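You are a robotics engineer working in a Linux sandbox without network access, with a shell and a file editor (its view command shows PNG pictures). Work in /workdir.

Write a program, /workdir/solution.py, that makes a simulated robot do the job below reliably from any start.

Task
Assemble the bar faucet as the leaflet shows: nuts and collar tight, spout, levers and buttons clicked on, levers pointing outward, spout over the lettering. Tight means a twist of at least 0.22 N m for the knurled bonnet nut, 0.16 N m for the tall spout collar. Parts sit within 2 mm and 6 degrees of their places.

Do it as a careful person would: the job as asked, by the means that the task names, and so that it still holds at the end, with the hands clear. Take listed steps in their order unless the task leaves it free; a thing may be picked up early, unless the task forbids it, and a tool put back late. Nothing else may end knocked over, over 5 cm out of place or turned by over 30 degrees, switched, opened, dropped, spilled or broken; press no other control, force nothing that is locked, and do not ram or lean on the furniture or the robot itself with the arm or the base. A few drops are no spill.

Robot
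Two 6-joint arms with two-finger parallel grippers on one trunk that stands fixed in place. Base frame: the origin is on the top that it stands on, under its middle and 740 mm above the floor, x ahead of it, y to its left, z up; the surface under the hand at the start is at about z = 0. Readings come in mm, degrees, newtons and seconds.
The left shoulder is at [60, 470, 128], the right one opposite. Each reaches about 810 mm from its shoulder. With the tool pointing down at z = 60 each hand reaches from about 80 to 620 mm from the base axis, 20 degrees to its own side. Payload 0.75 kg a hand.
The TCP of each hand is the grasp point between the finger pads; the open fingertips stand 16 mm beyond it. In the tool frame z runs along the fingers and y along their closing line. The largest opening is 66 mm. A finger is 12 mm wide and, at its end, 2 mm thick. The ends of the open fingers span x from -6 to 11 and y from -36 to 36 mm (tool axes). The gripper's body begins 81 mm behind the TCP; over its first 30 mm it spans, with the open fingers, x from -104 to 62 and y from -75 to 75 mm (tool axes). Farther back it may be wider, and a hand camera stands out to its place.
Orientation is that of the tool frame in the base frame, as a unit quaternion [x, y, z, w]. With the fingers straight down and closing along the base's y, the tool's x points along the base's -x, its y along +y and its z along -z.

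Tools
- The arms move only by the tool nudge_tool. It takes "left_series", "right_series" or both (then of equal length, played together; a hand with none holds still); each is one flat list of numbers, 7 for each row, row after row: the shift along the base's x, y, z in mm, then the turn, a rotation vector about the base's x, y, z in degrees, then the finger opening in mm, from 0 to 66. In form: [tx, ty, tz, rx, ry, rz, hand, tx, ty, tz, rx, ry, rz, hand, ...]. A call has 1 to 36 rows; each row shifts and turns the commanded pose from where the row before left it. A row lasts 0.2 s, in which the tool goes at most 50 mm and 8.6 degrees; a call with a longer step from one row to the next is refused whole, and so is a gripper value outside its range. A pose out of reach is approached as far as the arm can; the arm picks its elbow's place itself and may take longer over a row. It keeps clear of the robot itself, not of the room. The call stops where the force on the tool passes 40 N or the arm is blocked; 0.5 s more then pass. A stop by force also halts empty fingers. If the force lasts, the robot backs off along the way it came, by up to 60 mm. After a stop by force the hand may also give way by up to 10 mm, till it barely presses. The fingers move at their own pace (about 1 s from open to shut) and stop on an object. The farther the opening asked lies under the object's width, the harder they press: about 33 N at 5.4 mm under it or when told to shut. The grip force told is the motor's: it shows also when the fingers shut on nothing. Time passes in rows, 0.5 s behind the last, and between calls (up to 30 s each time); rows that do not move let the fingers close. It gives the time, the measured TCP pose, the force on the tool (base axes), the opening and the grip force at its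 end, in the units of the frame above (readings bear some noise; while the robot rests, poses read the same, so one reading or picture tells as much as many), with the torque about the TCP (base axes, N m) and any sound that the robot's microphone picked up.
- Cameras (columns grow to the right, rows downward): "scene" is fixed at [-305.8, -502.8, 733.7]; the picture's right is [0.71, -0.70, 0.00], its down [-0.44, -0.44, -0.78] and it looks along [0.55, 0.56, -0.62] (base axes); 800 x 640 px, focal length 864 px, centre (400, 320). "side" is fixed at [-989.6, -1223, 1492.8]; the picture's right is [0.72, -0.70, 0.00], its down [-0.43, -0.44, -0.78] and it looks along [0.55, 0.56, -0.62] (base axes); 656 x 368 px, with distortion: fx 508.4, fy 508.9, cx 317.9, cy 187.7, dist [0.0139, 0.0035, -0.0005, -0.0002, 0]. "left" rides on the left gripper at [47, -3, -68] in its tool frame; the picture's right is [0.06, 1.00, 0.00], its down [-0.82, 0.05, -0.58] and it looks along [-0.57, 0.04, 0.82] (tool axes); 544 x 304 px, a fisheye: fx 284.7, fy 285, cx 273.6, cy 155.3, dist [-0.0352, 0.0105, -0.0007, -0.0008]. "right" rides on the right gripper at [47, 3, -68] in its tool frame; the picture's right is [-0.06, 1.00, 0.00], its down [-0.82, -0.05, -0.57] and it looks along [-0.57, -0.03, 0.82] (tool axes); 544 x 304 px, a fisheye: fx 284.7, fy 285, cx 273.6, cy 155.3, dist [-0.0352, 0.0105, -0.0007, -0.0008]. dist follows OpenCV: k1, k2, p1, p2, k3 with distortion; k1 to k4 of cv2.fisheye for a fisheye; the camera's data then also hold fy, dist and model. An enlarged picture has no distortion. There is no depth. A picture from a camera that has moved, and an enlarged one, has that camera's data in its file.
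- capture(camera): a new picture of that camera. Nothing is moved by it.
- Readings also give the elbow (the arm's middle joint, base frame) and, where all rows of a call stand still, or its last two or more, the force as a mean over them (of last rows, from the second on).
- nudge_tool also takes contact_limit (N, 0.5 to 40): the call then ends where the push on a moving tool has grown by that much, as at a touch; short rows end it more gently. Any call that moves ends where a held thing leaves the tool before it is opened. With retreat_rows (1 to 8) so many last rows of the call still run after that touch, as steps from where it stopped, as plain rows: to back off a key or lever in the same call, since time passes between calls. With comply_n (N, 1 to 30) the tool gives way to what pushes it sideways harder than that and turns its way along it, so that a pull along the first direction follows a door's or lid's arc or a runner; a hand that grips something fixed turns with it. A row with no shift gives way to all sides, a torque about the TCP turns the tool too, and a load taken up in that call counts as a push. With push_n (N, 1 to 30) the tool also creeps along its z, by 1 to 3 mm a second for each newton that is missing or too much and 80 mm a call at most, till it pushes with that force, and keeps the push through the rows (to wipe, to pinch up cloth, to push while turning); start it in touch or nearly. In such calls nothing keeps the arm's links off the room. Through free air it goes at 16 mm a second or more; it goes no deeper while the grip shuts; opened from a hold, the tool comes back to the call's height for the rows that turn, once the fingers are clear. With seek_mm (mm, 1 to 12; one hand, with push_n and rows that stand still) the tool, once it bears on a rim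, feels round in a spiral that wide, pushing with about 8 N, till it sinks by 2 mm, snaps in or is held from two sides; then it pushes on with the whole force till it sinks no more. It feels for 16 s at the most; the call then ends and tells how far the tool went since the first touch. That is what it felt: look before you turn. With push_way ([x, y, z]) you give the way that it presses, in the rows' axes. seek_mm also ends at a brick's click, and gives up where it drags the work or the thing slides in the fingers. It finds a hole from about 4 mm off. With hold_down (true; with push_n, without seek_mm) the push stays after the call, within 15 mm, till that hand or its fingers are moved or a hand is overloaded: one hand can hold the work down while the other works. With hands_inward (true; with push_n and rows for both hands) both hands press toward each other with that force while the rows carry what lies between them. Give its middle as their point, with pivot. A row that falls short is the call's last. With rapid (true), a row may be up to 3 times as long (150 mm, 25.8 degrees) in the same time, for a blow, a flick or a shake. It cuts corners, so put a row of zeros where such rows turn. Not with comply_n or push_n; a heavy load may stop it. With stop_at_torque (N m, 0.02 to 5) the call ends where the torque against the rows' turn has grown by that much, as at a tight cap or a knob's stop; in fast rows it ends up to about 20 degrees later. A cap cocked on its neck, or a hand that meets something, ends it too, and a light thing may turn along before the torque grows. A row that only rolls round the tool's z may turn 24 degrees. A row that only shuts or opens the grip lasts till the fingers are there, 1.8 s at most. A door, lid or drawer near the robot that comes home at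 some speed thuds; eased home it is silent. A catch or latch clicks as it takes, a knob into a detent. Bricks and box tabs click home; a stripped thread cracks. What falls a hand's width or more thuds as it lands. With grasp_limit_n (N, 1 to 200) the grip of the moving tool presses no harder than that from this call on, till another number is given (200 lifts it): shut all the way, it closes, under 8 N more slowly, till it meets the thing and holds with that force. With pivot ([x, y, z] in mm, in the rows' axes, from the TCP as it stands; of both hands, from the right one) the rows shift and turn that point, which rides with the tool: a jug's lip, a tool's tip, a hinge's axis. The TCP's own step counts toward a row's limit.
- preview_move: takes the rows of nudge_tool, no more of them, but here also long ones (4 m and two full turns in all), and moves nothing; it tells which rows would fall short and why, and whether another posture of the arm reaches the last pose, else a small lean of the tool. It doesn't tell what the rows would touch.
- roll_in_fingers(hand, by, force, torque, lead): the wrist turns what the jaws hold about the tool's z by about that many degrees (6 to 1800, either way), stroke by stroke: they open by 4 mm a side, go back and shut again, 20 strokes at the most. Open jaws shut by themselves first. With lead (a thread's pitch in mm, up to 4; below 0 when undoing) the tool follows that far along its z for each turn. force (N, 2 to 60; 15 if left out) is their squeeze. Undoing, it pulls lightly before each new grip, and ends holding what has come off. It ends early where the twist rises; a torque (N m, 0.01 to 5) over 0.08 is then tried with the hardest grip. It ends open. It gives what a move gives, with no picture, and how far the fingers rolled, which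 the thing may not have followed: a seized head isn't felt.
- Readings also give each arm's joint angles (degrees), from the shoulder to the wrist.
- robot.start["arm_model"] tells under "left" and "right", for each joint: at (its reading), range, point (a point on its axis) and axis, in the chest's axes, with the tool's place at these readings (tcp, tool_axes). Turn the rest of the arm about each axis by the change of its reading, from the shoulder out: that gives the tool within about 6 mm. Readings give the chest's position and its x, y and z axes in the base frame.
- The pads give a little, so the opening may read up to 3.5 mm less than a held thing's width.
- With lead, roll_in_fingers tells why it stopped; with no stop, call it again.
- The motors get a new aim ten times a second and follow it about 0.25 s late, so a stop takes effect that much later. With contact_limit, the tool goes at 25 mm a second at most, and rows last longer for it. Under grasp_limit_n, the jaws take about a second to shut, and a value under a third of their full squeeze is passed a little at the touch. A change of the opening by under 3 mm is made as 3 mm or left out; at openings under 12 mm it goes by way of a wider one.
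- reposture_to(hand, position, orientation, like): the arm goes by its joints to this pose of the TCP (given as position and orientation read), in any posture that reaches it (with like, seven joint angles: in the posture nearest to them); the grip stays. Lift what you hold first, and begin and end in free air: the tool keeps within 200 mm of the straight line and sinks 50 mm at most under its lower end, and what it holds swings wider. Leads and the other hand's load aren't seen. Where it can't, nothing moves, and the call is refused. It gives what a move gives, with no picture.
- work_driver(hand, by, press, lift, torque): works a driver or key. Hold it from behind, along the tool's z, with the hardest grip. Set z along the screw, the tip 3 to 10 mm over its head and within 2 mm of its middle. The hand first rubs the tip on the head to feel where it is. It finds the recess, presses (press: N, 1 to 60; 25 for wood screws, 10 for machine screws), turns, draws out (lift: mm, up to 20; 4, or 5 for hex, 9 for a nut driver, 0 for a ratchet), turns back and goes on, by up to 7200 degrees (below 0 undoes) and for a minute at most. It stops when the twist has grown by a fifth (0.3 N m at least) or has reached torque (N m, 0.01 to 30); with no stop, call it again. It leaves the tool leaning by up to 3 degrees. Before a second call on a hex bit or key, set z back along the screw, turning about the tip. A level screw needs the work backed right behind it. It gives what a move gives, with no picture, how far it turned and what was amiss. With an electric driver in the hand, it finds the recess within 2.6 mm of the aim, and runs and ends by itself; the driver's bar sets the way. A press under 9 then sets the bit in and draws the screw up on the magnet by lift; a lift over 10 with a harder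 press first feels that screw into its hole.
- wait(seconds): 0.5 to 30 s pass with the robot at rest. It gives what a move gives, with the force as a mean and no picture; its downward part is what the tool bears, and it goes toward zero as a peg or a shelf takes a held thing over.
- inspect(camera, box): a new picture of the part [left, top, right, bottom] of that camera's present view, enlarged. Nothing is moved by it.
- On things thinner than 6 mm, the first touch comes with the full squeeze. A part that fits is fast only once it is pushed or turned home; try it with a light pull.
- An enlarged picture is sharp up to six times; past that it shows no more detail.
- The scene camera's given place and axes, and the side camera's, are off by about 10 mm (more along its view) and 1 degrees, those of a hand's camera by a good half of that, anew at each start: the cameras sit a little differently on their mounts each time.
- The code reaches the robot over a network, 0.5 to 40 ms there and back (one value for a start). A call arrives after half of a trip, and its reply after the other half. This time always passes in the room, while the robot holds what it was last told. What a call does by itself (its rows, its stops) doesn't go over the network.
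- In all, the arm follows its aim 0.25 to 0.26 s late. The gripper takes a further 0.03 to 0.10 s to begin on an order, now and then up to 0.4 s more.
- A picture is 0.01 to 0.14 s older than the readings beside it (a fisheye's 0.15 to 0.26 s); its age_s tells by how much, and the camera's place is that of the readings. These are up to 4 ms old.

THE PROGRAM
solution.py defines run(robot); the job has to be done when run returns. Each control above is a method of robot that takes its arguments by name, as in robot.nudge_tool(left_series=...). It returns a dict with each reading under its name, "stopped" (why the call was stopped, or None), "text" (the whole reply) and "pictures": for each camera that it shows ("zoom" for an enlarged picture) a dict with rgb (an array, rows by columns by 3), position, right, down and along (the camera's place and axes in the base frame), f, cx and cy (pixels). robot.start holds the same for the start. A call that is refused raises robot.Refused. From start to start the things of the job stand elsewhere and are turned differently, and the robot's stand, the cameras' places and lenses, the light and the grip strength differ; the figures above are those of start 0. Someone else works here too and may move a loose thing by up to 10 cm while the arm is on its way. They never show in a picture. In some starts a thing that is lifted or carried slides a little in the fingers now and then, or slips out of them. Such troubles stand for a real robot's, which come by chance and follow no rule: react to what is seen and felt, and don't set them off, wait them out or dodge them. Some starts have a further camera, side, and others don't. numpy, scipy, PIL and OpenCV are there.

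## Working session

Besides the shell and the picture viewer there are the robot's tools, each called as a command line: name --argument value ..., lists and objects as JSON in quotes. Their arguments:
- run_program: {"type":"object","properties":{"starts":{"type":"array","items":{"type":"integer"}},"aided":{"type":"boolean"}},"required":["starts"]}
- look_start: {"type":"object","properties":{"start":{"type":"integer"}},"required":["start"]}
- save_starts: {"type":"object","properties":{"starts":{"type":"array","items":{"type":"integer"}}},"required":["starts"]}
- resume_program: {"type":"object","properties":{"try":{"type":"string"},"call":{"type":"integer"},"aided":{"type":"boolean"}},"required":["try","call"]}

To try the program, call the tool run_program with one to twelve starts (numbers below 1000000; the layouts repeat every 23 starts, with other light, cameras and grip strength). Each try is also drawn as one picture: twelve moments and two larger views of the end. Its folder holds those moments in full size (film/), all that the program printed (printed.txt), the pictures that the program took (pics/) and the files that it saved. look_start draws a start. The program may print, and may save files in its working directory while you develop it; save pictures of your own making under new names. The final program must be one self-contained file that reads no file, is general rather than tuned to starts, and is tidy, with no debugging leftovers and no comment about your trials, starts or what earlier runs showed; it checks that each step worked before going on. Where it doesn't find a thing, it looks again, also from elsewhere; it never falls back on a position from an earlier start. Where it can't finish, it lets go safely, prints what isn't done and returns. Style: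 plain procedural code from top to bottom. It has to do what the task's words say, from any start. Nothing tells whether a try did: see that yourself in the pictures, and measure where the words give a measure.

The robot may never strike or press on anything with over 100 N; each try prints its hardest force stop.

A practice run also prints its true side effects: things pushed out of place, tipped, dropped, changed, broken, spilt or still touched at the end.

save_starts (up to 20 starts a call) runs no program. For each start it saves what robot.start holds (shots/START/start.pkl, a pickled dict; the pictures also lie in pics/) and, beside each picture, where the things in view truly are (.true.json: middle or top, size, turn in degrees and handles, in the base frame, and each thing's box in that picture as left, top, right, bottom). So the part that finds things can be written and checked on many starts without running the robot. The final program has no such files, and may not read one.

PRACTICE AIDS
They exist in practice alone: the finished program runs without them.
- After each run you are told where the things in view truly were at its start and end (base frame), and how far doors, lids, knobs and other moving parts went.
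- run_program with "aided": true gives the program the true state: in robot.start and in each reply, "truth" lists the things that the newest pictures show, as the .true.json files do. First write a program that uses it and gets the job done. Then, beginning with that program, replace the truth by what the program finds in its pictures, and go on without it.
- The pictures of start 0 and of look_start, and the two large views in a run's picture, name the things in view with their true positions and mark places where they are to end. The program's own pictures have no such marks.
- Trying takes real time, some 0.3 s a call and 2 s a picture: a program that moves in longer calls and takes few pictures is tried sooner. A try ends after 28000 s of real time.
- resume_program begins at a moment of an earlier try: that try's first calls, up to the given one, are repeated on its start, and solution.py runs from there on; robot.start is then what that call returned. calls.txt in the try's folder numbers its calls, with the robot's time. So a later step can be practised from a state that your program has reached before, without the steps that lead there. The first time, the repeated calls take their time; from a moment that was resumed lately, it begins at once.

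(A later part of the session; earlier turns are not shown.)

```bash
cd /workdir && cat src/70_handle.py src/90_run.py
```

```text
# ---------------------------------------------------------------- picking up and setting down

STEEPEST = 58


def in_axes(rotation, covariance):
    both = np.kron(np.eye(2), rotation)
    return both @ covariance @ both.T


def sight_part(arm, part, covariance, earlier=()):
    """Look at a loose part and correct its pose; gives the picture."""
    view = look(arm, middle_of(part), KINDS[part.kind].reach + 22)
    found = fit([view], MODELS[part.kind], part.pose, covariance, 5, 0.45)
    if found is None or found.score < 0.3:
        lose(arm.job, part, f"the {part.kind} is no longer there")
    part.pose = refine([*earlier, view], MODELS[part.kind], found.pose, part.pose, covariance).pose
    return view


def examine(arm, part):
    """Look at a loose part from close by, from two sides where it may be leaning, and at what lies around it."""
    job, reach = arm.job, KINDS[part.kind].reach
    make_way_for(arm)
    arm.opening = WIDE_OPEN
    travel(arm, viewpoint(arm, middle_of(part), 145 + reach))
    if part.kind == "spout":
        view = sight_part(arm, part, spread(5, 2, 3, 5))
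    else:
        view = look(arm, middle_of(part), reach + 32)
        found = identify(job, view, part.pose[:3, 3], [reading(view, part.kind, part.pose, spread(3, 1.5, 2, 4))])
        forget(job, part)
        if found:
            note(job, found)
        if not found or (found.kind, found.colour) != (part.kind, part.colour):
            lose(job, part, f"the {part.kind} is no longer there")
        part = found
    scan(arm)
    weed(job)
    if not on_level_ground(job, part):
        travel(arm, viewpoint(arm, middle_of(part), 145 + reach, heading(arm) + 120))
        sight, doubt = unit(part.pose[:3, 3] - view.pose[:3, 3]), spread(0.7, 0.7, 6, 5)
        doubt[:3, :3] += 7 ** 2 * np.outer(sight, sight)
        sight_part(arm, part, doubt, [view])
    return part


def fit_held(views, part, tool, slack):
    """Find a held part in pictures: nearly as it lay in the fingers, or else slid and swung between them. Gives its pose."""
    guess, best, clearest = tool @ part.in_hand, None, 0
    for slide, swing, tries in ((2.5, 6, 6), (6, 20, 16)):
        doubt = in_axes(tool[:3, :3], np.diag(np.r_[slide, slack, slide, np.radians([1, swing, 2])] ** 2))
        doubt[3:, 3:] += np.outer(guess[:3, 2], guess[:3, 2]) * (swing * DEGREE) ** 2 * (part.kind == "spout")
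        found = fit(views, MODELS[part.kind], guess, doubt, tries)
        if found and (found.score - 0.25) * found.count ** 0.5 > clearest:
            best, clearest = found.pose, (found.score - 0.19) * found.count ** 0.5
            if found.score > 0.45:
                break
    return best


def sight_held(arm):
    """Look how a part lies between the fingers; tells whether it was seen. The spout is too near the lens for that."""
    part = arm.held
    if part.kind == "spout":
        return False
    view = look(arm, apply(tool_pose(arm), part.in_hand[:3, 3]), KINDS[part.kind].reach + 22)
    found = fit_held([view], part, view.tool, 0.5)
    if found is not None:
        part.in_hand = inverse(view.tool) @ found
    return found is not None


def ease(arm, tree, goal, hand, offset):
    """The cost of going to a tool pose from some way off; infinite where there is no room."""
    room, height = room_at(arm, tree, goal, hand)
    if room > 2 and height > 1.5:
        room = min(room, room_at(arm, tree, pose(offset) @ goal, hand)[0], 22)
        if room > 2:
            joints = joints_for(arm, pose(offset) @ goal) / DEGREE
            stretch = np.interp(joints[ELBOW], (26, 38, 50), (120, 3, 0))
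            return 150 / room + 0.04 * abs(joints[5]) + 0.05 * abs(joints[3]) + stretch
    return np.inf


def opening_for(part):
    return min(KINDS[part.kind].width + 20, WIDE_OPEN)


def way_in(part, goal):
    """From where the hand comes to grip a part: from above, but to the spout from under its arch."""
    return -60 * goal[:3, 2] if part.kind == "spout" else 38 * UP


def grip_ways(kind_name, up):
    """The yaws and pitches of the grips on a part that has this side up, and the height at which it is pinched."""
    spec, level = KINDS[kind_name], np.degrees(np.arctan2(up[1], up[0])) + np.array([0, 180])
    if spec.yaws is ANY_WAY and up[2] < np.cos(10 * DEGREE):
        return level, sorted({*spec.pitches, *range(-180, 180, 15)}), spec.hold
    if kind_name == "lever" and up[2] < -0.7:
        return (-40, 40, 140, 220), (135, -135), 9
    if kind_name == "lever" and up[2] < 0.7:
        return level, (40, -40, 50, -50), 9
    return spec.yaws, spec.pitches, spec.hold


def grips(arm, part, frame):
    """The grips that the arm has room for on a part that lies so, best first: tool poses in the part's axes."""
    spec, up = KINDS[part.kind], frame[2, :3]
    tree, hand = obstacles(arm.job, but=part), hand_balls(opening_for(part))
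    yaws, pitches, hold = grip_ways(part.kind, up)
    choices, own = [], cKDTree(SKINS[part.kind])
    for yaw, pitch, shift in product(yaws, pitches, spec.shifts):
        pinched = (0, shift, hold * np.clip(2 * np.cos(pitch * DEGREE), -1, 1))
        grip = pose(pinched, about("z", yaw) @ about("y", pitch) @ DOWN) @ pose(-spec.pinch)
        steepness = angle_between(-grip[:3, 2], up)
        if steepness < STEEPEST and (own.query(apply(grip, HAND_BALLS[:, :3]))[0] > HAND_BALLS[:, 3] + 8).all():
            cost = ease(arm, tree, frame @ grip, hand, way_in(part, frame @ grip)) + 0.5 * abs(pitch) + 0.3 * abs(shift) + 0.2 * steepness
            cost += 30 * sum(abs(twist_between(tried, frame @ grip) * np.repeat([1, 40], 3)).max() < 15 for tried in arm.job.tried_grips)
            choices.append(Record(cost=cost + 40 * (abs(pitch) > STEEPEST), pose=grip, slant=abs(pitch)))
    return sorted((choice for choice in choices if choice.cost < np.inf), key=lambda choice: choice.cost)


def ways_down(arm, tree, frame, yaws, part, in_hand, over):
    """The costs and yaws at which a part, held so, can be brought down to the frame, best first."""
    hand = hand_balls(KINDS[part.kind].width + 12)
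    return sorted((ease(arm, tree, twisted(frame, np.eye(6)[5] * yaw * DEGREE) @ inverse(in_hand), hand, UP * over), yaw) for yaw in yaws)


def take_hold(arm, part, grip):
    spec, offset = KINDS[part.kind], way_in(part, part.pose @ grip)
    arm.opening = opening_for(part)
    arm.job.tried_grips.append(part.pose @ grip)
    travel(arm, pose(offset) @ part.pose @ grip)
    first = sight_part(arm, part, spread(3, 1.5, 1.5, 3))
    lower(arm, pose(unit(offset) * (min(spec.half - spec.hold, 8) + 8)) @ part.pose @ grip, spec.pinch, 2.5, unit(offset))
    sight_part(arm, part, spread(1.5, 1.2, 1.5, 2), [first])
    lower(arm, part.pose @ grip, spec.pinch, 1.3, unit(offset))
    need(np.linalg.norm(miss(arm, part.pose @ grip, spec.pinch)) < 5, f"the fingers cannot get at the {part.kind}")
    set_fingers(arm, 0, grasp_limit_n=spec.squeeze)
    part.home, part.in_hand = part.pose, inverse(tool_pose(arm)) @ part.pose
    part.in_hand[1, 3] -= apply(part.in_hand, apply(grip, spec.pinch))[1]
    if abs(arm.width - spec.width + 1) > 4:
        lose(arm.job, part, f"the fingers missed the {part.kind}")
    forget(arm.job, part)
    arm.held = part


def lift(arm):
    """Lift a part that was just gripped; a standing spout is drawn out along its stem."""
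    if arm.held.kind == "spout" and arm.held.pose[2, 2] > 0.9:
        move(arm, pose(arm.held.pose[:3, 2] * 60) @ tool_pose(arm), 8)
    else:
        rise(arm, 35)
    sight_held(arm)


def draw_back(arm, distance):
    """Draw the empty hand back along its fingers."""
    goal = tool_pose(arm) @ pose((0, 0, -distance))
    if joints_for(arm, goal) is None:
        rise(arm, distance)
    else:
        move(arm, goal, 15)


def let_go(arm):
    part, arm.held = arm.held, None
    set_fingers(arm, arm.width + 13)
    if part.kind == "spout":
        draw_back(arm, 60)
    else:
        rise(arm, 60)


def free_place(arm, part, in_hand, reachers):
    """A pose on the bare table, within the reach of these arms, where a part held so can be stood upright
    or else be laid ready for that; or None."""
    job, spec, rest = arm.job, KINDS[part.kind], np.eye(3)
    stands = angle_between(in_hand[:3, 2], -UP) < STEEPEST
    if not stands:
        rest = DOWN @ in_hand[:3, :3]
        lean = np.degrees(np.arctan2(rest[0, 2], rest[2, 2]))
        rest = about("y", np.copysign(90, lean) - lean) @ rest
    tree, height = obstacles(job, but=part), -surface(MODELS[part.kind], pose(rotation=rest))[:, 2].min()
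    if height > spec.reach:
        return None
    places = np.array([(x, y, height) for x in range(110, 460, 15) for y in range(-300, 301, 15)], float)
    room = tree.query(places)[0] - spec.reach
    for step in ring(spec.reach + 15, 0, count=8)[:, :3]:
        room -= 100 * (floor_at(job, places + step) > 0)
    span = np.max([np.hypot(*(places - other.pivots[0])[:, :2].T) for other in reachers], 0)
    merit = np.minimum(room, 55) - 0.5 * np.maximum(span - 500, 0) - 0.03 * np.linalg.norm(places - job.body[:3, 3], axis=1)
    for index in np.argsort(-merit)[:60:4]:
        for cost, yaw in ways_down(arm, tree, pose(places[index], rest), ANY_WAY[::2], part, in_hand, 30)[:8]:
            place = pose(places[index], about("z", yaw) @ rest)
            if cost < 30 and room[index] > 15 and (stands or any(
                    then.slant < STEEPEST and then.cost < 55 for then in grips(arm, part, place))):
                return place
    return None


def set_down(arm, place):
    part, over = arm.held, 65 if arm.held.kind == "spout" else 28
    travel(arm, raised(place @ inverse(part.in_hand), over))
    sight_held(arm)
    lower(arm, raised(place @ inverse(part.in_hand), over - 18), part.in_hand[:3, 3], 1.5)
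    lower(arm, raised(place @ inverse(part.in_hand), -0.5), part.in_hand[:3, 3], 4)
    part.pose = pose((*apply(tool_pose(arm), part.in_hand[:3, 3])[:2], place[2, 3]), place[:3, :3])
    let_go(arm)
    arm.job.loose.append(part)


def mounting_way(arm, spot, part, in_hand):
    """The cost and the yaw of mounting a part that is held so."""
    tree, frame = obstacles(arm.job, but=part, port=spot.y), arm.job.body @ pose((0, spot.y, spot.release))
    return ways_down(arm, tree, frame, spot.yaws, part, in_hand, spot.entry - spot.release + 22)[0]


def handover_place(arm, part, in_hand, spot):
    """Where to stand a part so that the arm nearest to its spot can grip it anew; or None."""
    return free_place(arm, part, in_hand, [arm, nearest_arm(arm.job, apply(arm.job.body, (0, spot.y, 0)))])


def plan_for(job, part, spot, arms):
    """An arm and a grip with which the part can be mounted, or else also a place to stand it for a better grip; or None."""
    options = sorted(((grip, arm) for arm in arms for grip in grips(arm, part, part.pose)), key=lambda option: option[0].cost)
    direct = [Record(cost=grip.cost + mounting_way(arm, spot, part, inverse(grip.pose))[0], arm=arm, grip=grip.pose, place=None)
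              for grip, arm in [option for option in options if option[0].slant <= KINDS[part.kind].slant][:14]]
    direct = min((plan for plan in direct if plan.cost < np.inf), key=lambda plan: plan.cost, default=None)
    if part.kind == "spout" or direct and direct.cost < 90:
        return direct
    for grip, arm in options[:6]:
        place = handover_place(arm, part, inverse(grip.pose), spot)
        if place is not None:
            return Record(arm=arm, grip=grip.pose, place=place)
    return direct


def fetch(job, spot):
    """Get the part for a spot into a hand that can mount it."""
    for _ in range(5):
        parts = find(job, spot)
        for part in parts:
            plan = plan_for(job, part, spot, job.arms)
            if plan:
                break
        arm = plan.arm if plan else nearest_arm(job, middle_of(part))
        part = examine(arm, part)
        plan = plan_for(job, part, spot, [arm]) or plan_for(job, part, spot, job.arms)
        if not plan:
            lose(job, part, f"there is no room to grip the {part.kind}")
        if plan.arm is not arm:
            continue
        take_hold(arm, part, plan.grip)
        lift(arm)
        if plan.place is None and part.kind != "spout" and mounting_way(arm, spot, part, part.in_hand)[0] > 110:
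            plan.place = handover_place(arm, part, part.in_hand, spot)
        if plan.place is None:
            return arm
        set_down(arm, plan.place)
    need(False, f"the {spot.kind} could not be brought into reach")

# ---------------------------------------------------------------- the job

ATTEMPTS = 12


def set_up(job):
    """Calibrate both arms on the tap body, and survey the table."""
    seen = []
    for arm in job.arms:
        make_way_for(arm)
        seen.append(calibrate(arm))
    agreed = np.mean(seen, 0)
    job.body = body_at(*agreed)
    for arm, body in zip(job.arms, seen):
        rebase(arm, body, agreed)
    survey(job)


def carry_out(job, spot):
    """Put a part on its spot, set it straight and make it fast, looking at it after each of these."""
    arm = next((arm for arm in job.arms if arm.held), None)
    if not spot.on:
        arm = arm or fetch(job, spot)
        put_on(arm, spot)
    for _ in range(6):
        seen = check(job, spot, arm)
        askew = seated(spot, seen) and spot.kind in ("lever", "spout") and angle_between(seen[:3, 0], spot.seat[:3, 0]) > 3.5
        if spot.fast and not askew or seated(spot, seen) and spot.kind in ("cover", "seal", "cartridge"):
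            return
        if seen is None:
            spot.on, job.lost_at = False, apply(job.body, spot.seat[:3, 3])
            need(False, f"the {spot.kind} is not on its spot")
        if not seated(spot, seen):
            arm = take_again(job, spot, seen)
            put_on_anew(arm, spot)
        elif askew or spot.kind == "spout":
            arm = take_again(job, spot, seen)
            turn_straight(arm, spot)
        else:
            arm = screw_down(job, spot) if spot.kind in TIGHT else click_on(job, spot)
    need(False, f"the {spot.kind} does not come home")


def free_hand(arm):
    """Take a hand up and out of the work; only a loose part comes along."""
    if arm.held and arm.held.fitted:
        arm.held = None
    if tool_pose(arm)[2, 3] > 200:
        return
    if arm.held:
        rise(arm, 60)
    else:
        if arm.opening < arm.width - 3:
            set_fingers(arm, arm.width + 13)
        draw_back(arm, 55)


def put_away(arm):
    """Set down what a hand holds: where it was picked up, or else on the bare table."""
    part, place = arm.held, arm.held.home
    make_way_for(arm)
    sight_held(arm)
    if place is None or part.kind != "spout" and ways_down(arm, obstacles(arm.job), place, [0], part, part.in_hand, 30)[0][0] == np.inf:
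        place = free_place(arm, part, part.in_hand, [arm])
    need(place is not None or part.home is not None, f"there is no room to set down the {part.kind}")
    set_down(arm, part.home if place is None else place)


def recover(job, spot):
    """After a mishap: free the hands, find the tap body again and set down what is held, but for the spout."""
    if job.dropped_at is not None and spot.seat is not None:
        spot.on |= np.hypot(*(job.dropped_at - apply(job.body, spot.seat[:3, 3]))[:2]) < 20
    job.dropped_at = None
    for arm in job.arms:
        free_hand(arm)
    regain_body(min(job.arms, key=lambda arm: (arm.held is not None, np.linalg.norm(tool_pose(arm)[:3, 3] - job.body[:3, 3]))))
    for arm in job.arms:
        if arm.held and arm.held.kind != "spout":
            put_away(arm)


def finish(job):
    """Leave both hands empty, open and clear of the work."""
    for arm in job.arms:
        free_hand(arm)
        if arm.held:
            put_away(arm)
        park(arm)
        set_fingers(arm, WIDE_OPEN)


def succeeds(action, *arguments):
    try:
        action(*arguments)
    except Exception as trouble:
        print(f"Trouble: {trouble}")
        return False
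    return True


def assemble(job):
    """Take the leaflet's steps in their order, as far as they succeed."""
    for spot in job.steps:
        for _ in range(ATTEMPTS):
            spot.done = spot.done or succeeds(carry_out, job, spot)
            if not spot.done:
                any(succeeds(recover, job, spot) for _ in range(3))
        if not spot.done:
            return


def run(robot):
    job = Record(robot=robot, steps=leaflet_steps(), body=body_at(290, 0, 0), wall=NEAREST_WALL, loose=[], slabs=[], fixtures=[],
                 tried_grips=[], lost_at=None, dropped_at=None, snaps=0, surveys=0)
    job.arms = [make_arm(job, side) for side in ("left", "right")]
    if any(succeeds(set_up, job) for _ in range(2)):
        assemble(job)
    any(succeeds(finish, job) for _ in range(3))
    undone = [spot.name for spot in job.steps if not spot.done]
    print("Not done: " + ", ".join(undone) + "." if undone else "The faucet is assembled.")
```

```bash
cd /workdir && cat src/80_mount.py src/45_parts.py
```

```text
# ---------------------------------------------------------------- mounting

THREAD_PITCH = 1.5
THREAD_TURN = 1080
# The twist to be read at the wrist: what the task asks for, the wrist's own friction and a margin.
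TIGHT = {"nut": 0.38, "collar": 0.32}
FINGERTIP = np.array([3.5, 0, 15])
NUT_PINCH = np.array([0.5, 0, 12])


def assembly(job, but=None):
    return joined([BARE_BODY] + [placed(MODELS[spot.kind], spot.seat) for spot in job.steps
                                 if spot.on and spot is not but and spot.kind != "seal"])


def fit_body(job, view, guess, doubts=(spread(2, 1, 0.2, 1), spread(8, 1, 0.2, 3))):
    """The pose in which a picture shows the tap body with all that is on it, or None."""
    for doubt in doubts:
        found = fit([view], assembly(job), guess, doubt, 3, 0.45)
        if found and found.score > 0.38 and (found.score - 0.2) * found.count ** 0.5 > 2.4 and abs(found.pose[2, 3] - PORT_TOP) < 3:
            return found.pose
    return None


def mask_held(view, part):
    """Blank out what a held part hides; the cover's holes can be seen through."""
    frame, blank = view.tool @ part.in_hand, np.zeros_like(view.mask)
    hides = blank.copy()
    for solid in MODELS[part.kind].rods:
        cover(hides, project(view, surface(make_model([np.zeros((0, 6))], [rod(solid.start, solid.end, solid.radius + 2)]), frame)))
    if part.kind == "cover":
        for port in (-1, 0, 1):
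            top, bottom = (cover(blank.copy(), project(view, apply(frame, ring(13.6, z, port * PORT_SPACING)[:, :3]))) for z in (8, -8))
            hides &= ~(top & bottom)
    view.mask |= hides


def sight_body(arm):
    job = arm.job
    for _ in range(2):
        view = look(arm, apply(job.body, (0, 0, -10)), 120)
        if arm.held:
            mask_held(view, arm.held)
        body = fit_body(job, view, job.body)
        if body is not None:
            job.body = body
            return
    need(False, "the tap body is not where it was")


def sight_through_cover(arm):
    """Correct the body's pose by the little of it that shows around the held cover and through its holes."""
    view = look(arm, apply(arm.job.body, (0, 0, -10)), 120)
    mask_held(view, arm.held)
    found = fit([view], BARE_BODY, arm.job.body, spread(1.5, 0.5, 0.1, 0.5), 3)
    if found and found.score > 0.35 and found.count > 40:
        arm.job.body = found.pose


def regain_body(arm):
    """Look for the tap body from above: where it was, or else wherever its light block shows."""
    job, views = arm.job, []
    make_way_for(arm)
    arm.opening = WIDE_OPEN
    for yaw in RANDOM.uniform(-60, 60) + np.array([0, 90, -90, 180]):
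        travel(arm, viewpoint(arm, apply(job.body, (0, 0, -20)), 280, yaw))
        views.append(look(arm))
        guess = job.body
        if len(views) > 2:
            free = floor_at(job, np.insert(CELLS, 2, 0, 2).reshape(-1, 3), body=False).reshape(CELLS.shape[:2]) == 0
            lightness = np.clip(mosaic(views, PORT_TOP + BLOCK_TOP)[..., 1], 0, 0.35) * free
            lightness *= np.linalg.norm(CELLS - job.body[:2, 3], axis=2) < 240
            guess = raised(best_rectangle(lightness, BLOCK_HALF, 12, range(-60, 61, 2)), PORT_TOP)
        body = fit_body(job, look(arm, apply(guess, (0, 0, -10)), 140), guess, [spread(7, 1, 0.2, 3)])
        if body is not None:
            job.body = body
            return
    need(False, "the tap body was not found")


def held_at(arm):
    """The held part's pose in the tap body's axes."""
    return inverse(arm.job.body) @ tool_pose(arm) @ arm.held.in_hand


def goal_at(arm, spot, height):
    """The tool pose that holds the part over its spot at this height."""
    return arm.job.body @ pose((0, spot.y, height), spot.seat[:3, :3]) @ inverse(arm.held.in_hand)


def foot(part):
    return apply(part.in_hand, (0, 0, -KINDS[part.kind].half))


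def aim_at(arm, spot):
    """Choose how the held part is to be turned on its spot."""
    cost, yaw = mounting_way(arm, spot, arm.held, arm.held.in_hand)
    need(cost < np.inf, f"there is no room to mount the {spot.kind} as it is held")
    spot.seat = pose((0, spot.y, spot.release if spot.kind in TIGHT else spot.height), about("z", yaw))


def watch_spout(arm):
    """Look from the other hand, from two sides, how the held spout hangs over the tap body; tells whether it was seen."""
    job, viewer, views = arm.job, other_arm(arm), []
    place = apply(job.body, (-15, 0, 75))
    for yaw, lean in sorted(((30, 30), (-120, 20)), key=lambda way: abs(way[0] * viewer.outward - heading(viewer))):
        travel(viewer, vantage(viewer, place, 300, yaw * viewer.outward, lean))
        views.append(look(viewer, place, 150))
        body = fit_body(job, views[-1], job.body)
        if body is None:
            return False
        views[-1].pose = job.body @ inverse(body) @ views[-1].pose
    found = fit_held(views, arm.held, tool_pose(arm), 1.5)
    if found is not None:
        arm.held.in_hand = inverse(tool_pose(arm)) @ found
    return found is not None


def sight_load(arm):
    need((watch_spout if arm.held.kind == "spout" else sight_held)(arm), f"the {arm.held.kind} is not seen between the fingers")


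def bring_over(arm, spot):
    """Carry the held part to just over its spot, looking at both on the way down."""
    make_way_for(arm)
    travel(arm, goal_at(arm, spot, spot.entry + 22))
    if spot.kind != "cover":
        sight_body(arm)
    sight_load(arm)
    lower(arm, goal_at(arm, spot, spot.entry + 9), foot(arm.held), 2.5)
    sight_load(arm)
    if spot.kind == "cover":
        sight_through_cover(arm)
    lower(arm, goal_at(arm, spot, spot.entry + 3), foot(arm.held), 0.8)


def sink(arm, spot, step=7):
    """Go down in short steps till the part is where it is let go or is held up; tells whether it has gone on."""
    tips = apply(inverse(arm.held.in_hand), FINGERTIP + [[-5, 0, 0], [5, 0, 0]])[:, 2].min()
    release, now, stalls = max(spot.release, spot.rim - tips), held_at(arm)[2, 3], 0
    while now > release + 1 and stalls < 2:
        aim = max(release, now - step)
        inch(arm, goal_at(arm, spot, aim), foot(arm.held))
        before, now = now, held_at(arm)[2, 3]
        stalls = stalls + 1 if before - now < 0.25 * (before - aim) else 0
    centred = np.hypot(*miss(arm, goal_at(arm, spot, now), foot(arm.held))[:2]) < 1
    return now < min(spot.release + 4, spot.entry - 1) or now < release + 1 and centred


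def put_on(arm, spot):
    """Lower the held part onto its spot and let go; where it catches, lift it and aim anew."""
    job = arm.job
    spot.snaps, spot.turned = job.snaps, 0
    aim_at(arm, spot)
    if spot.kind == "cover":
        travel(arm, pose(job.body[:3, 0] * -65) @ goal_at(arm, spot, spot.entry + 45))
        sight_body(arm)
    for _ in range(3):
        bring_over(arm, spot)
        if sink(arm, spot):
            return leave_on(arm, spot)
        rise(arm, spot.entry + 22 - held_at(arm)[2, 3])
        sight_load(arm)
        aim_at(arm, spot)
    need(False, f"the {spot.kind} does not go on")


def leave_on(arm, spot):
    """Let go of a part on its spot; the spout is pushed home first."""
    if spot.kind == "spout":
        press_home(arm, spot)
    spot.on = True
    let_go(arm)


def take_again(job, spot, seen):
    """Grip a part where it is seen on its spot; gives the arm."""
    part, spot.on = make_part(spot.kind, job.body @ seen, spot.colour), False
    options = [(grip, arm) for arm in job.arms for grip in grips(arm, part, part.pose) if grip.slant <= KINDS[spot.kind].slant]
    spot.on = True
    need(options, f"there is no room to grip the {spot.kind}")
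    grip, arm = min(options, key=lambda option: option[0].cost)
    make_way_for(arm)
    take_hold(arm, part, grip.pose)
    part.home = None
    return arm


def put_on_anew(arm, spot):
    spot.on = False
    lift(arm)
    put_on(arm, spot)


def turn_straight(arm, spot):
    """Turn a held lever or spout the right way on its spot."""
    arm.held.fitted = True
    move(arm, goal_at(arm, spot, held_at(arm)[2, 3]), 5)
    inch(arm, goal_at(arm, spot, held_at(arm)[2, 3]), foot(arm.held))
    leave_on(arm, spot)


def stand_over(job, spot, tip, height, opening):
    """Bring a point of the nearer hand, fingers down, to this height on a spot's axis; gives the arm."""
    arm = nearest_arm(job, apply(job.body, (0, spot.y, 0)))
    make_way_for(arm)
    tree, hand = obstacles(job, port=spot.y), hand_balls(opening)

    def goal(yaw, over):
        return pose(apply(job.body, (0, spot.y, height + over)), about("z", yaw) @ DOWN) @ pose(-tip)

    yaw = min(range(-180, 180, 15), key=lambda yaw: ease(arm, tree, goal(yaw, 0), hand, UP * 45) + 0.02 * abs(yaw - heading(arm)))
    arm.opening = opening
    travel(arm, goal(yaw, 45))
    sight_body(arm)
    lower(arm, goal(yaw, 0), tip, 1.5)
    return arm


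def wound(arm):
    """How far the wrist has rolled clockwise, in degrees."""
    return arm.joints[5] / DEGREE * np.sign(arm.axes[5] @ arm.home[:3, 2])


def twist(arm):
    """The torque with which the wrist turns its load clockwise."""
    return -arm.torques[5] * np.sign(arm.axes[5] @ arm.home[:3, 2])


def regrip(arm, spot):
    """Wind the wrist back with the fingers open and take hold of the nut or the collar."""
    spec = KINDS[spot.kind]
    roll(arm, -160 - wound(arm), 22)
    sight_body(arm)
    for _ in range(4):
        goal = pose(apply(arm.job.body @ spot.seat, (0, 0, spec.hold)), about("z", heading(arm)) @ DOWN) @ pose(-NUT_PINCH)
        error = miss(arm, goal, NUT_PINCH)
        if np.hypot(*error[:2]) < 1 and abs(error[2]) < 3 and angle_between(tool_pose(arm)[:3, 2], -UP) < 1.2:
            break
        inch(arm, goal, NUT_PINCH)
    set_fingers(arm, 0, grasp_limit_n=200)
    need(abs(arm.width - spec.width + 1) < 3, f"the fingers missed the {spot.kind}")


def stroke(arm, spot):
    """Turn the nut or the collar as far as the wrist goes, slowly near its seat; tells whether it came tight."""
    start, stopped, target, tight = wound(arm), False, TIGHT[spot.kind], False
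    if spot.turned < THREAD_TURN - 70:
        stopped = roll(arm, min(165 - start, THREAD_TURN - 60 - spot.turned), 12, stop_at_torque=0.2)["stopped"]
    if not stopped and wound(arm) < 130:
        stopped = roll(arm, 135 - wound(arm), 3, stop_at_torque=0.1)["stopped"]
    if stopped:
        bear_down(arm, 10)
        count = 0
        while count < 2 and wound(arm) < 166 and twist(arm) < target + 0.2:
            roll(arm, 1.2, 8)
            count = count + 1 if twist(arm) > target else 0
        tight = twist(arm) > target
        roll(arm, -1, 8)
    spot.turned += wound(arm) - start
    spot.seat[2, 3] = spot.height + THREAD_PITCH * max(THREAD_TURN - spot.turned, 0) / 360
    return tight


def screw_down(job, spot):
    """Turn a nut or the collar down its thread, stroke by stroke, and then tight; the hand leans on it to keep the body still."""
    spec = KINDS[spot.kind]
    arm = stand_over(job, spot, NUT_PINCH, spot.seat[2, 3] + spec.hold, spec.width + 13)
    for _ in range(7):
        regrip(arm, spot)
        bear_down(arm, 10)
        tight = stroke(arm, spot)
        bear_down(arm, 0)
        set_fingers(arm, spec.width + 13)
        if tight:
            break
    rise(arm, 60)
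    need(tight, f"the {spot.kind} does not come tight")
    spot.fast, spot.seat[2, 3] = True, spot.height
    return arm


def press_home(arm, spot):
    """Push down ever harder till the part is heard to snap in."""
    for force in (10, 15, 20, 24, 27, 27):
        if arm.job.snaps == spot.snaps:
            bear_down(arm, force)
    bear_down(arm, 0)
    spot.fast = arm.job.snaps > spot.snaps


def click_on(job, spot):
    """Press a lever or a button home with the shut fingertips; on a lever they bear in its hollow."""
    arm = stand_over(job, spot, FINGERTIP, spot.height + (10 if spot.kind == "lever" else 7), 0)
    press_home(arm, spot)
    rise(arm, 60)
    set_fingers(arm, WIDE_OPEN)
    return arm


def check_seal(arm, spot):
    """A seal shows black in its bore, and the rim of its hole tells how deep it lies."""
    job = arm.job
    view = look(arm, apply(job.body, (0, spot.y, -8)), 25)
    eye = apply(inverse(job.body), view.pose[:3, 3]) - [0, spot.y, 0]
    away = np.degrees(np.arctan2(-eye[1], -eye[0]))
    top = ring(5.5, spot.height + 5.3, spot.y, arc=(away - 90, away + 90))
    if tint_shares(view, apply(job.body, top[:, :3]))["black"] < 0.5:
        return None
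    hole = make_model([ring(3, 5.3, count=20)])
    guesses = [job.body @ pose((0, spot.y, height)) for height in np.arange(spot.height, 7, 3)]
    fits = [refine([view], hole, guess, guess, spread(0.4, 1.5, 0.5, 0.1)) for guess in guesses]
    merits = [found.merit if found else 0 for found in fits]
    if max(merits[2:]) > max(*merits[:2], 35):
        rise(stand_over(job, spot, FINGERTIP, -4, 0), 60)
        need(False, "the seal had to be pushed down")
    return spot.seat


def check_part(arm, spot):
    """The pose, in the body's axes, in which a part shows on its spot or askew over it; or None."""
    job, spec = arm.job, KINDS[spot.kind]
    seat = job.body @ spot.seat
    others = placed(assembly(job, but=spot), inverse(spot.seat)).rods
    model = make_model([MODELS[spot.kind].edges], MODELS[spot.kind].rods + [rod(r.start, r.end, r.radius, False) for r in others])
    view = look(arm, apply(seat, spec.middle), spec.reach + 25)
    found = fit([view], model, seat, spread(0.7, 2, 1, 4), 4, 0.5)
    if not found or found.score < 0.38:
        found = fit([view], model, raised(seat, (spot.entry - spot.height) / 2), spread(4, 12, 8, 15), 16, 0.55)
        if not found or evidence(view, model, found.pose) < 1.7:
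            return None
    seen = inverse(job.body) @ found.pose
    return seen if seen[2, 3] > spot.height - 2.8 else None


def seated(spot, seen):
    if seen is None:
        return False
    shift = seen[:3, 3] - spot.seat[:3, 3]
    return np.hypot(*shift[:2]) < 2.5 and abs(shift[2]) < 4 and angle_between(seen[:3, 2], UP) < 5


def check(job, spot, arm):
    """Look at the part on a spot from where the given hand is, and from new sides unless it looks right; gives its pose or None."""
    place, yaw = apply(job.body @ spot.seat, KINDS[spot.kind].middle), RANDOM.uniform(-30, 30)
    for side in (None, -50, 50)[arm is None or spot.kind in ("cover", "spout"):]:
        if side is not None:
            arm = arm or nearest_arm(job, place)
            make_way_for(arm)
            arm.opening = WIDE_OPEN
            travel(arm, viewpoint(arm, place, 140 + KINDS[spot.kind].reach, yaw + side))
        sight_body(arm)
        seen = check_seal(arm, spot) if spot.kind == "seal" else check_part(arm, spot)
        if seated(spot, seen):
            break
    return seen

def turned_model(rings, posts, rods=()):
    """A round part about z, from its rings (radius, z) and its solid lengths (radius, low, high)."""
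    return make_model([ring(radius, z, count=int(12 + 1.3 * radius)) for radius, z in rings],
                      [post(*length) for length in posts] + list(rods))


def cover_model():
    edges = [ring(14.1, 8, y * PORT_SPACING) for y in (-1, 0, 1)]
    for radius, z in ((25, 8), (25, -8)):
        edges += [ring(radius, z, 55 * side, 20, arc=(0, 180 * side)) for side in (-1, 1)]
        edges += [line((radius * side, -55, z), (radius * side, 55, z), 24) for side in (-1, 1)]
    return make_model(edges, [post(24.5, -8, 7.9, y, False) for y in np.linspace(-55, 55, 12)])


def spout_model():
    """Origin on the stem's axis under the flange; the outlet lies toward -x."""
    arch = [(42.5 * (np.cos(angle) - 1), 0, 87.5 + 42.5 * np.sin(angle)) for angle in np.linspace(0, np.pi, 11)]
    tube = [(0, 0, 5), *arch, (-85, 0, 80)]
    return make_model([ring(10.8, 0), ring(10.8, 2.1), ring(7.5, 4.8), ring(8.7, 80.7, x=-85), ring(8.7, 66.7, x=-85)],
                      [rod(start, end, 6.8) for start, end in zip(tube, tube[1:])]
                      + [rod((-85, 0, 66.7), (-85, 0, 80.7), 8.7), post(10.8, 0, 2.1), post(7.5, -44, 0)])


MODELS = {
    "cover": cover_model(),
    "seal": turned_model([(3, 5.3), (8.05, 5.3), (9, 4.3), (9, -4.3)], [(9, -4.3, 4.3), (8, 4, 5.3, 0, False)]),
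    "cartridge": turned_model([(2.8, 23), (4, 21.3), (6, 5.5), (6, -7), (12.5, -7), (12.5, -9), (9, -22)],
                              [(4, 7, 21.3), (6, -7, 5.5), (12.5, -9, -7), (9, -22, -9)]),
    "nut": turned_model([(7, 16), (16.95, 16), (17.6, 3.5), (17.5, -15.5)], [(17.5, -15.5, 3.5), (17, 3.5, 16, 0, False)]),
    "collar": turned_model([(8.5, 22), (14.7, 22), (17.4, 19.1), (17.4, -1), (17.4, -4.2), (17.3, -22), (15.1, -22)],
                           [(17.4, -22, 19.1), (14.7, 19, 22, 0, False)]),
    "lever": turned_model([(8.1, 12.8), (9.25, 14), (13.5, 14), (14, 3), (14, -13.5)], [(14, -13.5, 13.3)],
                          [rod((13, 0, -4), (30, 0, -1.2), 4.7), rod((30, 0, -1.2), (62.4, 0, 7), 4.4)]),
    "button": turned_model([(8, 4.7), (8, -4.7)], [(8, -4.7, 4.7)]),
    "spout": spout_model(),
}

SKINS = {name: surface(model, pose()) for name, model in MODELS.items()}
ANY_WAY = range(0, 360, 15)


def kind(half, width, hold, reach, slant, **particulars):
    """How a part is found and handled.

    half: half its height; width and hold: its width and the height where it is pinched; reach: how far it reaches out from
    its middle; slant: the most that the fingers may slant against its axis while it is mounted. yaws, pitches and shifts
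    span its grips. rests, leans and droop are the angles at which it may lie, fineness the step in which its yaw is
    searched, anchors its striking spots, and paint the points that show one of its tints.
    """
    usual = dict(squeeze=200, yaws=ANY_WAY, pitches=(0, 15, -15, 30, -30, 45, -45), shifts=(0,), pinch=np.array([3.3, 0, 12]),
                 middle=(0, 0, 0), rests=(0, 90, 180), leans=(12, 25), droop=0, fineness=15, anchors=[(0, 0, 0)],
                 tints=(), paint=ring(5, 0)[:, :3])
    return Record(half=half, width=width, hold=hold, reach=reach, slant=slant, **{**usual, **particulars})


KINDS = {
    "cover": kind(8, 50, -1, 80, 30, yaws=(90, 270), pitches=(0, 15, -15, 25, -25), shifts=(0, 25, -25), rests=(0,), leans=(),
                  anchors=[(0, 0, 8), (0, 28, 8), (0, 56, 8)]),
    "seal": kind(5.25, 18, 3.3, 10, 15, squeeze=12, rests=(0, 90), leans=(20, 38, 55), tints=("black",)),
    "cartridge": kind(23, 12, -0.5, 24, 30, rests=(0, 75, 105), tints=("brass",), paint=line((0, 0, 0), (0, 0, 20), 20)[:, :3]),
    "nut": kind(16, 35, 2, 22, 30, paint=ring(5, 16)[:, :3]),
    "collar": kind(22, 35, 10, 26, 45, pitches=(0, 35, -35, 45, -45, 55, -55), rests=(90, 0, 180)),
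    "lever": kind(14, 28, 0, 42, 15, yaws=(-40, -20, 0, 20, 40, 140, 160, 180, 200, 220), middle=(22, 0, 0), rests=(0, 90, 180, 270),
                  leans=(20,), droop=9, tints=("red", "blue"), paint=ring(4, 9)[:, :3]),
    "button": kind(5.5, 16, 3.5, 10, 15, squeeze=20, rests=(0, 90), leans=(20, 38, 55), tints=("red", "blue")),
    "spout": kind(44, 14, 18, 80, 60, yaws=(*range(30, 106, 15), *range(255, 331, 15)), pitches=(48, 54), middle=(-42, 0, 65),
                  rests=(90, 270), leans=(), fineness=6, anchors=[(0, 0, 0), (0, 0, -40), (-85, 0, 73)]),
}


def make_part(kind_name, frame, colour=None, merit=4.0):
    """A part with its pose, how surely it was seen, where it was picked up and how it lies in the hand."""
    return Record(kind=kind_name, colour=colour, pose=frame, merit=merit, home=frame, in_hand=None, fitted=False)


def middle_of(part):
    return apply(part.pose, KINDS[part.kind].middle)


def make_spot(kind_name, port, entry, release, height, colour=None, yaws=ANY_WAY, rim=-np.inf):
    """A place on the tap body, with the part's height over the ports where it starts to go on, is let go, and ends,
    and the height of a rim that stops the fingertips."""
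    return Record(kind=kind_name, y=port * PORT_SPACING, entry=entry, release=release, height=height, colour=colour, yaws=yaws, rim=rim,
                  name=f"the {colour + ' ' if colour else ''}{kind_name} at the {('middle', 'hot', 'cold')[port]} port",
                  seat=None, on=False, fast=False, done=False, turned=0, snaps=0)


def leaflet_steps():
    sides = ((1, "red"), (-1, "blue"))
    return ([make_spot("cover", 0, 8, -28, -28, yaws=(0, 180))]
            + [make_spot("seal", port, 5.25, 1.5, -21, rim=0) for port in (1, 0, -1)]
            + [make_spot("cartridge", port, 23, 8, 8) for port, _ in sides]
            + [make_spot("nut", port, 47, 2.5, -2) for port, _ in sides]
            + [make_spot("collar", 0, 22, 8.9, 4.4)]
            + [make_spot("lever", port, 45, 30.5, 29, colour, (90 * port,)) for port, colour in sides]
            + [make_spot("button", port, 48.5, 45.5, 44, colour, rim=43) for port, colour in sides]
            + [make_spot("spout", 0, 70.4, 28, 27.4, yaws=(0,))])
```

```bash
cd /workdir && cat dev/pl.py dev/off.py dev/wl.py; ls runs | tail -14; grep -c leant runs/037*/log.txt; grep -n -i "trouble\|!!" runs/037_start25/log.txt | head -30
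```

```text
exec(open('dev/off.py').read())
for run in sys.argv[1:]:
    D=open_run(run); w=[w for w in D['world'] if 'carry_out' in w['tag']][0]; job=set_world(D,w['call'])
    sp=[p for p in job.loose if p.kind=='spout']
    hs=[s for s in job.slabs if s.pose[2,3]>30]
    job.wall=float(np.clip(hs[0].pose[1,3]+HOLDER_TO_WALL,NEAREST_WALL,SIDE_LIMIT)) if hs else 575
    # rebuild own-base slabs
    feet=[pose(a.pivots[0]*[1,1,0]) for a in job.arms]
    job.slabs=[s for s in job.slabs if abs(s.half[0]-125)<1 or s.pose[2,3]>30]+[Record(pose=raised(f,BOARD_TOP)@pose(rotation=about('z',y)),half=BASE_PLATE_HALF) for f in feet for y in range(0,180,45)]
    print(run,'wall',job.wall)
    job.steps=leaflet_steps()
    for spot in job.steps:
        t=time.time(); c=candidates(job,spot); p=None
        for part in c:
            p=plan_for(job,part,spot,job.arms)
            if p: break
        if not c: print('  ',spot.name,'no part'); continue
        arm=p.arm if p else nearest_arm(job,middle_of(part))
        try: g=viewpoint(arm,middle_of(part),145+KINDS[part.kind].reach); vp='vp d%.0f lean %.0f'%(np.linalg.norm(apply(g,arm.mount[:3,3])-middle_of(part)),angle_between(g[:3,2],-UP))
        except Exception as e: vp=str(e)
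        print('  %-9s'%spot.kind,middle_of(part).round(),'tilt %.0f'%angle_between(part.pose[:3,2],UP),p and '%s c%.0f sl%.0f %s'%(p.arm.side,getattr(p,'cost',-1),angle_between(p.grip[:3,2],-UP),'' if p.place is None else 'place %s'%p.place[:2,3]),vp,'%.1fs'%(time.time()-t),flush=True)
        forget(job,part); spot.on=True; spot.seat=pose((0,spot.y,spot.height),about('z',spot.yaws[0]))
import pickle,glob,sys,time,os
sys.path.insert(0,'dev')
from plot import *
exec(''.join(open(f).read() for f in sorted(glob.glob('src/*.py'))))
np.set_printoptions(precision=2,suppress=True,linewidth=170)
def draw(v,model,frame,im=None,col=(0,255,0),sc=1,gamma=.75,all=False):
    if im is None: im=cv2.resize((255*(v.rgb[...,::-1]/255.)**gamma).astype(np.uint8),None,fx=sc,fy=sc,interpolation=cv2.INTER_CUBIC if sc>1 else cv2.INTER_AREA)
    if model is not None and frame is not None:
        px=project(v,visible_edges(v,model,frame)[:,:3]) if all else edges_in_picture(v,model,frame)[1]
        for u in (px+.5)*sc-.5:
            if abs(u).max()<4000: cv2.circle(im,(int(u[0]*16),int(u[1]*16)),12,col,-1,cv2.LINE_AA,4)
    return im
def text(im,t,y=12): cv2.putText(im,t,(3,y),0,0.42,(0,255,255),1,cv2.LINE_AA); return im
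def open_run(run):
    d=glob.glob('runs/%s'%run)[0]; D=dict(view=[],fit=[],move=[],world=[],start=[],dir=d); f=open(d+'/log.pkl','rb')
    while True:
        try: k,x=pickle.load(f); D[k].append(x)
        except Exception: break
    D['start']=D['start'][-1]['start']; D['views']=D['view']; D['fits']=D['fit']
    for f in D['fits']:
        if isinstance(f['model'],str): f['name']=f['model']; f['model']=MODELS.get(f['model'],BARE_BODY)
    D['files']=sorted((p for p in glob.glob(d+'/pics/*.png') if not os.path.basename(p).startswith('000')),key=lambda p:int(os.path.basename(p).split('_')[0]))
    job=D['job']=Record(robot=Record(start=D['start']),body=np.eye(4),snaps=0,surveys=1,wall=575.,tried_grips=[],lost_at=None,dropped_at=None); job.arms=[make_arm(job,s) for s in('left','right')]
    return D
def set_world(D,call):
    w=[w for w in D['world'] if w['call']<=call][-1] if any(w['call']<=call for w in D['world']) else D['world'][0]; job=D['job']
    for k in('body','slabs','fixtures','leaflet','steps'): setattr(job,k,w[k])
    job.loose=list(w['loose']); job.wall=w.get('wall',job.wall)
    for a,s in zip(job.arms,w['arms']): vars(a).update(s)
    return job
def get_view(D,i):
    e=D['views'][i]; a=D['job'].arms[e['side']=='right']
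    for k in('joints','width','offsets','mount','table'): setattr(a,k,e[k])
    d=e['shift']-a.shift; a.shift=a.shift+d; a.pivots=a.pivots+d; a.home=pose(d)@a.home
    rgb=cv2.imread(D['files'][e['n']-1])[...,::-1].copy() if e['n'] else D['start']['pictures'][e['side']]['rgb']
    v=make_view(a,{**e['pic'],'rgb':rgb}); v.tag=e['tag']; v.index=i; v.body=e['body']; return v
def true_things(start):
    import json
    seen={}
    for f in glob.glob('/workdir/shots/%d/pics/*.true.json'%(start%23)):
        for t in json.load(open(f))['things']: seen[t['name'],tuple(t['centre'])]=t
    return list(seen.values())
exec(open('dev/off.py').read())
import re
for run in sys.argv[1:]:
    D=open_run(run); job=set_world(D,200); arm=job.arms[0]; hb=hand_balls(66)
    leant={int(l.split()[0][1:]):re.search(r'the (.*?) leant.*?(\d+) N',l).groups() for l in open(D['dir']+'/log.txt') if 'leant' in l}
    best=0
    for m in D['move']:
        j=np.radians(m['reply']['left_joint angles'])[JOINTS]; B=arm_balls(arm,j+arm.offsets,hb); y=(B[:,1]+B[:,3]); 
        if m['call'] in leant and m['call']<200: print(run,m['call'],leant[m['call']],'reach y %.0f ball %d'%(y.max(),y.argmax()-len(B)),B[y.argmax()],np.degrees(j).round(1),'elbow',m['reply']['left_elbow'],'wall %.0f'%job.wall)
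        elif m['call'] not in leant and y.max()>best: best=y.max(); at=(m['call'],np.degrees(j[:3]).round(),y.argmax()-len(B))
    print(run,'free max y %.0f'%best,at,'wall %.0f'%job.wall,len(leant))
035_start6
036_start1
037_start10
037_start11
037_start23
037_start24
037_start25
037_start26
037_start27
037_start28
037_start29
037_start30
037_start8
037_start9
runs/037_start10/log.txt:0
runs/037_start11/log.txt:0
runs/037_start23/log.txt:0
runs/037_start24/log.txt:0
runs/037_start25/log.txt:22
runs/037_start26/log.txt:0
runs/037_start27/log.txt:0
runs/037_start28/log.txt:0
runs/037_start29/log.txt:0
runs/037_start30/log.txt:0
runs/037_start8/log.txt:0
runs/037_start9/log.txt:0
92:#180 v123  TROUBLE there is no room to grip the cover @ carry_out/fetch/lose
100:#187 v125     !! the left upper arm leant on something, up to 41 N | stopped in row 21 (left hand): the force on the tool passed its limit at 40 N (the readings are from after the stop)
101:#187 v125  TROUBLE the left arm was held up on its way @ carry_out/fetch/find/travel
106:#188 v125    !! the left upper arm leant on something, up to 17 N
110:#193 v127     !! the left upper arm leant on something, up to 48 N | stopped in row 20 (left hand): the force on the tool passed its limit at 40 N (the readings are from after the stop)
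111:#193 v127  TROUBLE the left arm was held up on its way @ carry_out/fetch/find/travel
116:#194 v127    !! the left upper arm leant on something, up to 25 N
120:#199 v129     !! the left upper arm leant on something, up to 48 N | stopped in row 21 (left hand): the force on the tool passed its limit at 40 N (the readings are from after the stop)
121:#199 v129  TROUBLE the left arm was held up on its way @ carry_out/fetch/find/travel
126:#200 v129    !! the left upper arm leant on something, up to 25 N
130:#205 v131     !! the left upper arm leant on something, up to 42 N | stopped in row 21 (left hand): the force on the tool passed its limit at 40 N (the readings are from after the stop)
131:#205 v131  TROUBLE the left arm was held up on its way @ carry_out/fetch/find/travel
136:#206 v131    !! the left upper arm leant on something, up to 22 N
140:#211 v133     !! the left upper arm leant on something, up to 43 N | stopped in row 21 (left hand): the force on the tool passed its limit at 40 N (the readings are from after the stop)
141:#211 v133  TROUBLE the left arm was held up on its way @ carry_out/fetch/find/travel
146:#212 v133    !! the left upper arm leant on something, up to 20 N
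150:#217 v135     !! the left upper arm leant on something, up to 41 N | stopped in row 21 (left hand): the force on the tool passed its limit at 40 N (the readings are from after the stop)
151:#217 v135  TROUBLE the left arm was held up on its way @ carry_out/fetch/find/travel
156:#218 v135    !! the left upper arm leant on something, up to 21 N
160:#223 v137     !! the left upper arm leant on something, up to 47 N | stopped in row 21 (left hand): the force on the tool passed its limit at 40 N (the readings are from after the stop)
161:#223 v137  TROUBLE the left arm was held up on its way @ carry_out/fetch/find/travel
166:#224 v137    !! the left upper arm leant on something, up to 29 N
170:#229 v139     !! the left upper arm leant on something, up to 50 N | stopped in row 21 (left hand): the force on the tool passed its limit at 40 N (the readings are from after the stop)
171:#229 v139  TROUBLE the left arm was held up on its way @ carry_out/fetch/find/travel
176:#230 v139    !! the left upper arm leant on something, up to 23 N
180:#235 v141     !! the left upper arm leant on something, up to 52 N | stopped in row 21 (left hand): the force on the tool passed its limit at 40 N (the readings are from after the stop)
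181:#235 v141  TROUBLE the left arm was held up on its way @ carry_out/fetch/find/travel
186:#236 v141    !! the left upper arm leant on something, up to 27 N
190:#241 v143     !! the left upper arm leant on something, up to 45 N | stopped in row 21 (left hand): the force on the tool passed its limit at 40 N (the readings are from after the stop)
191:#241 v143  TROUBLE the left arm was held up on its way @ carry_out/fetch/find/travel
```

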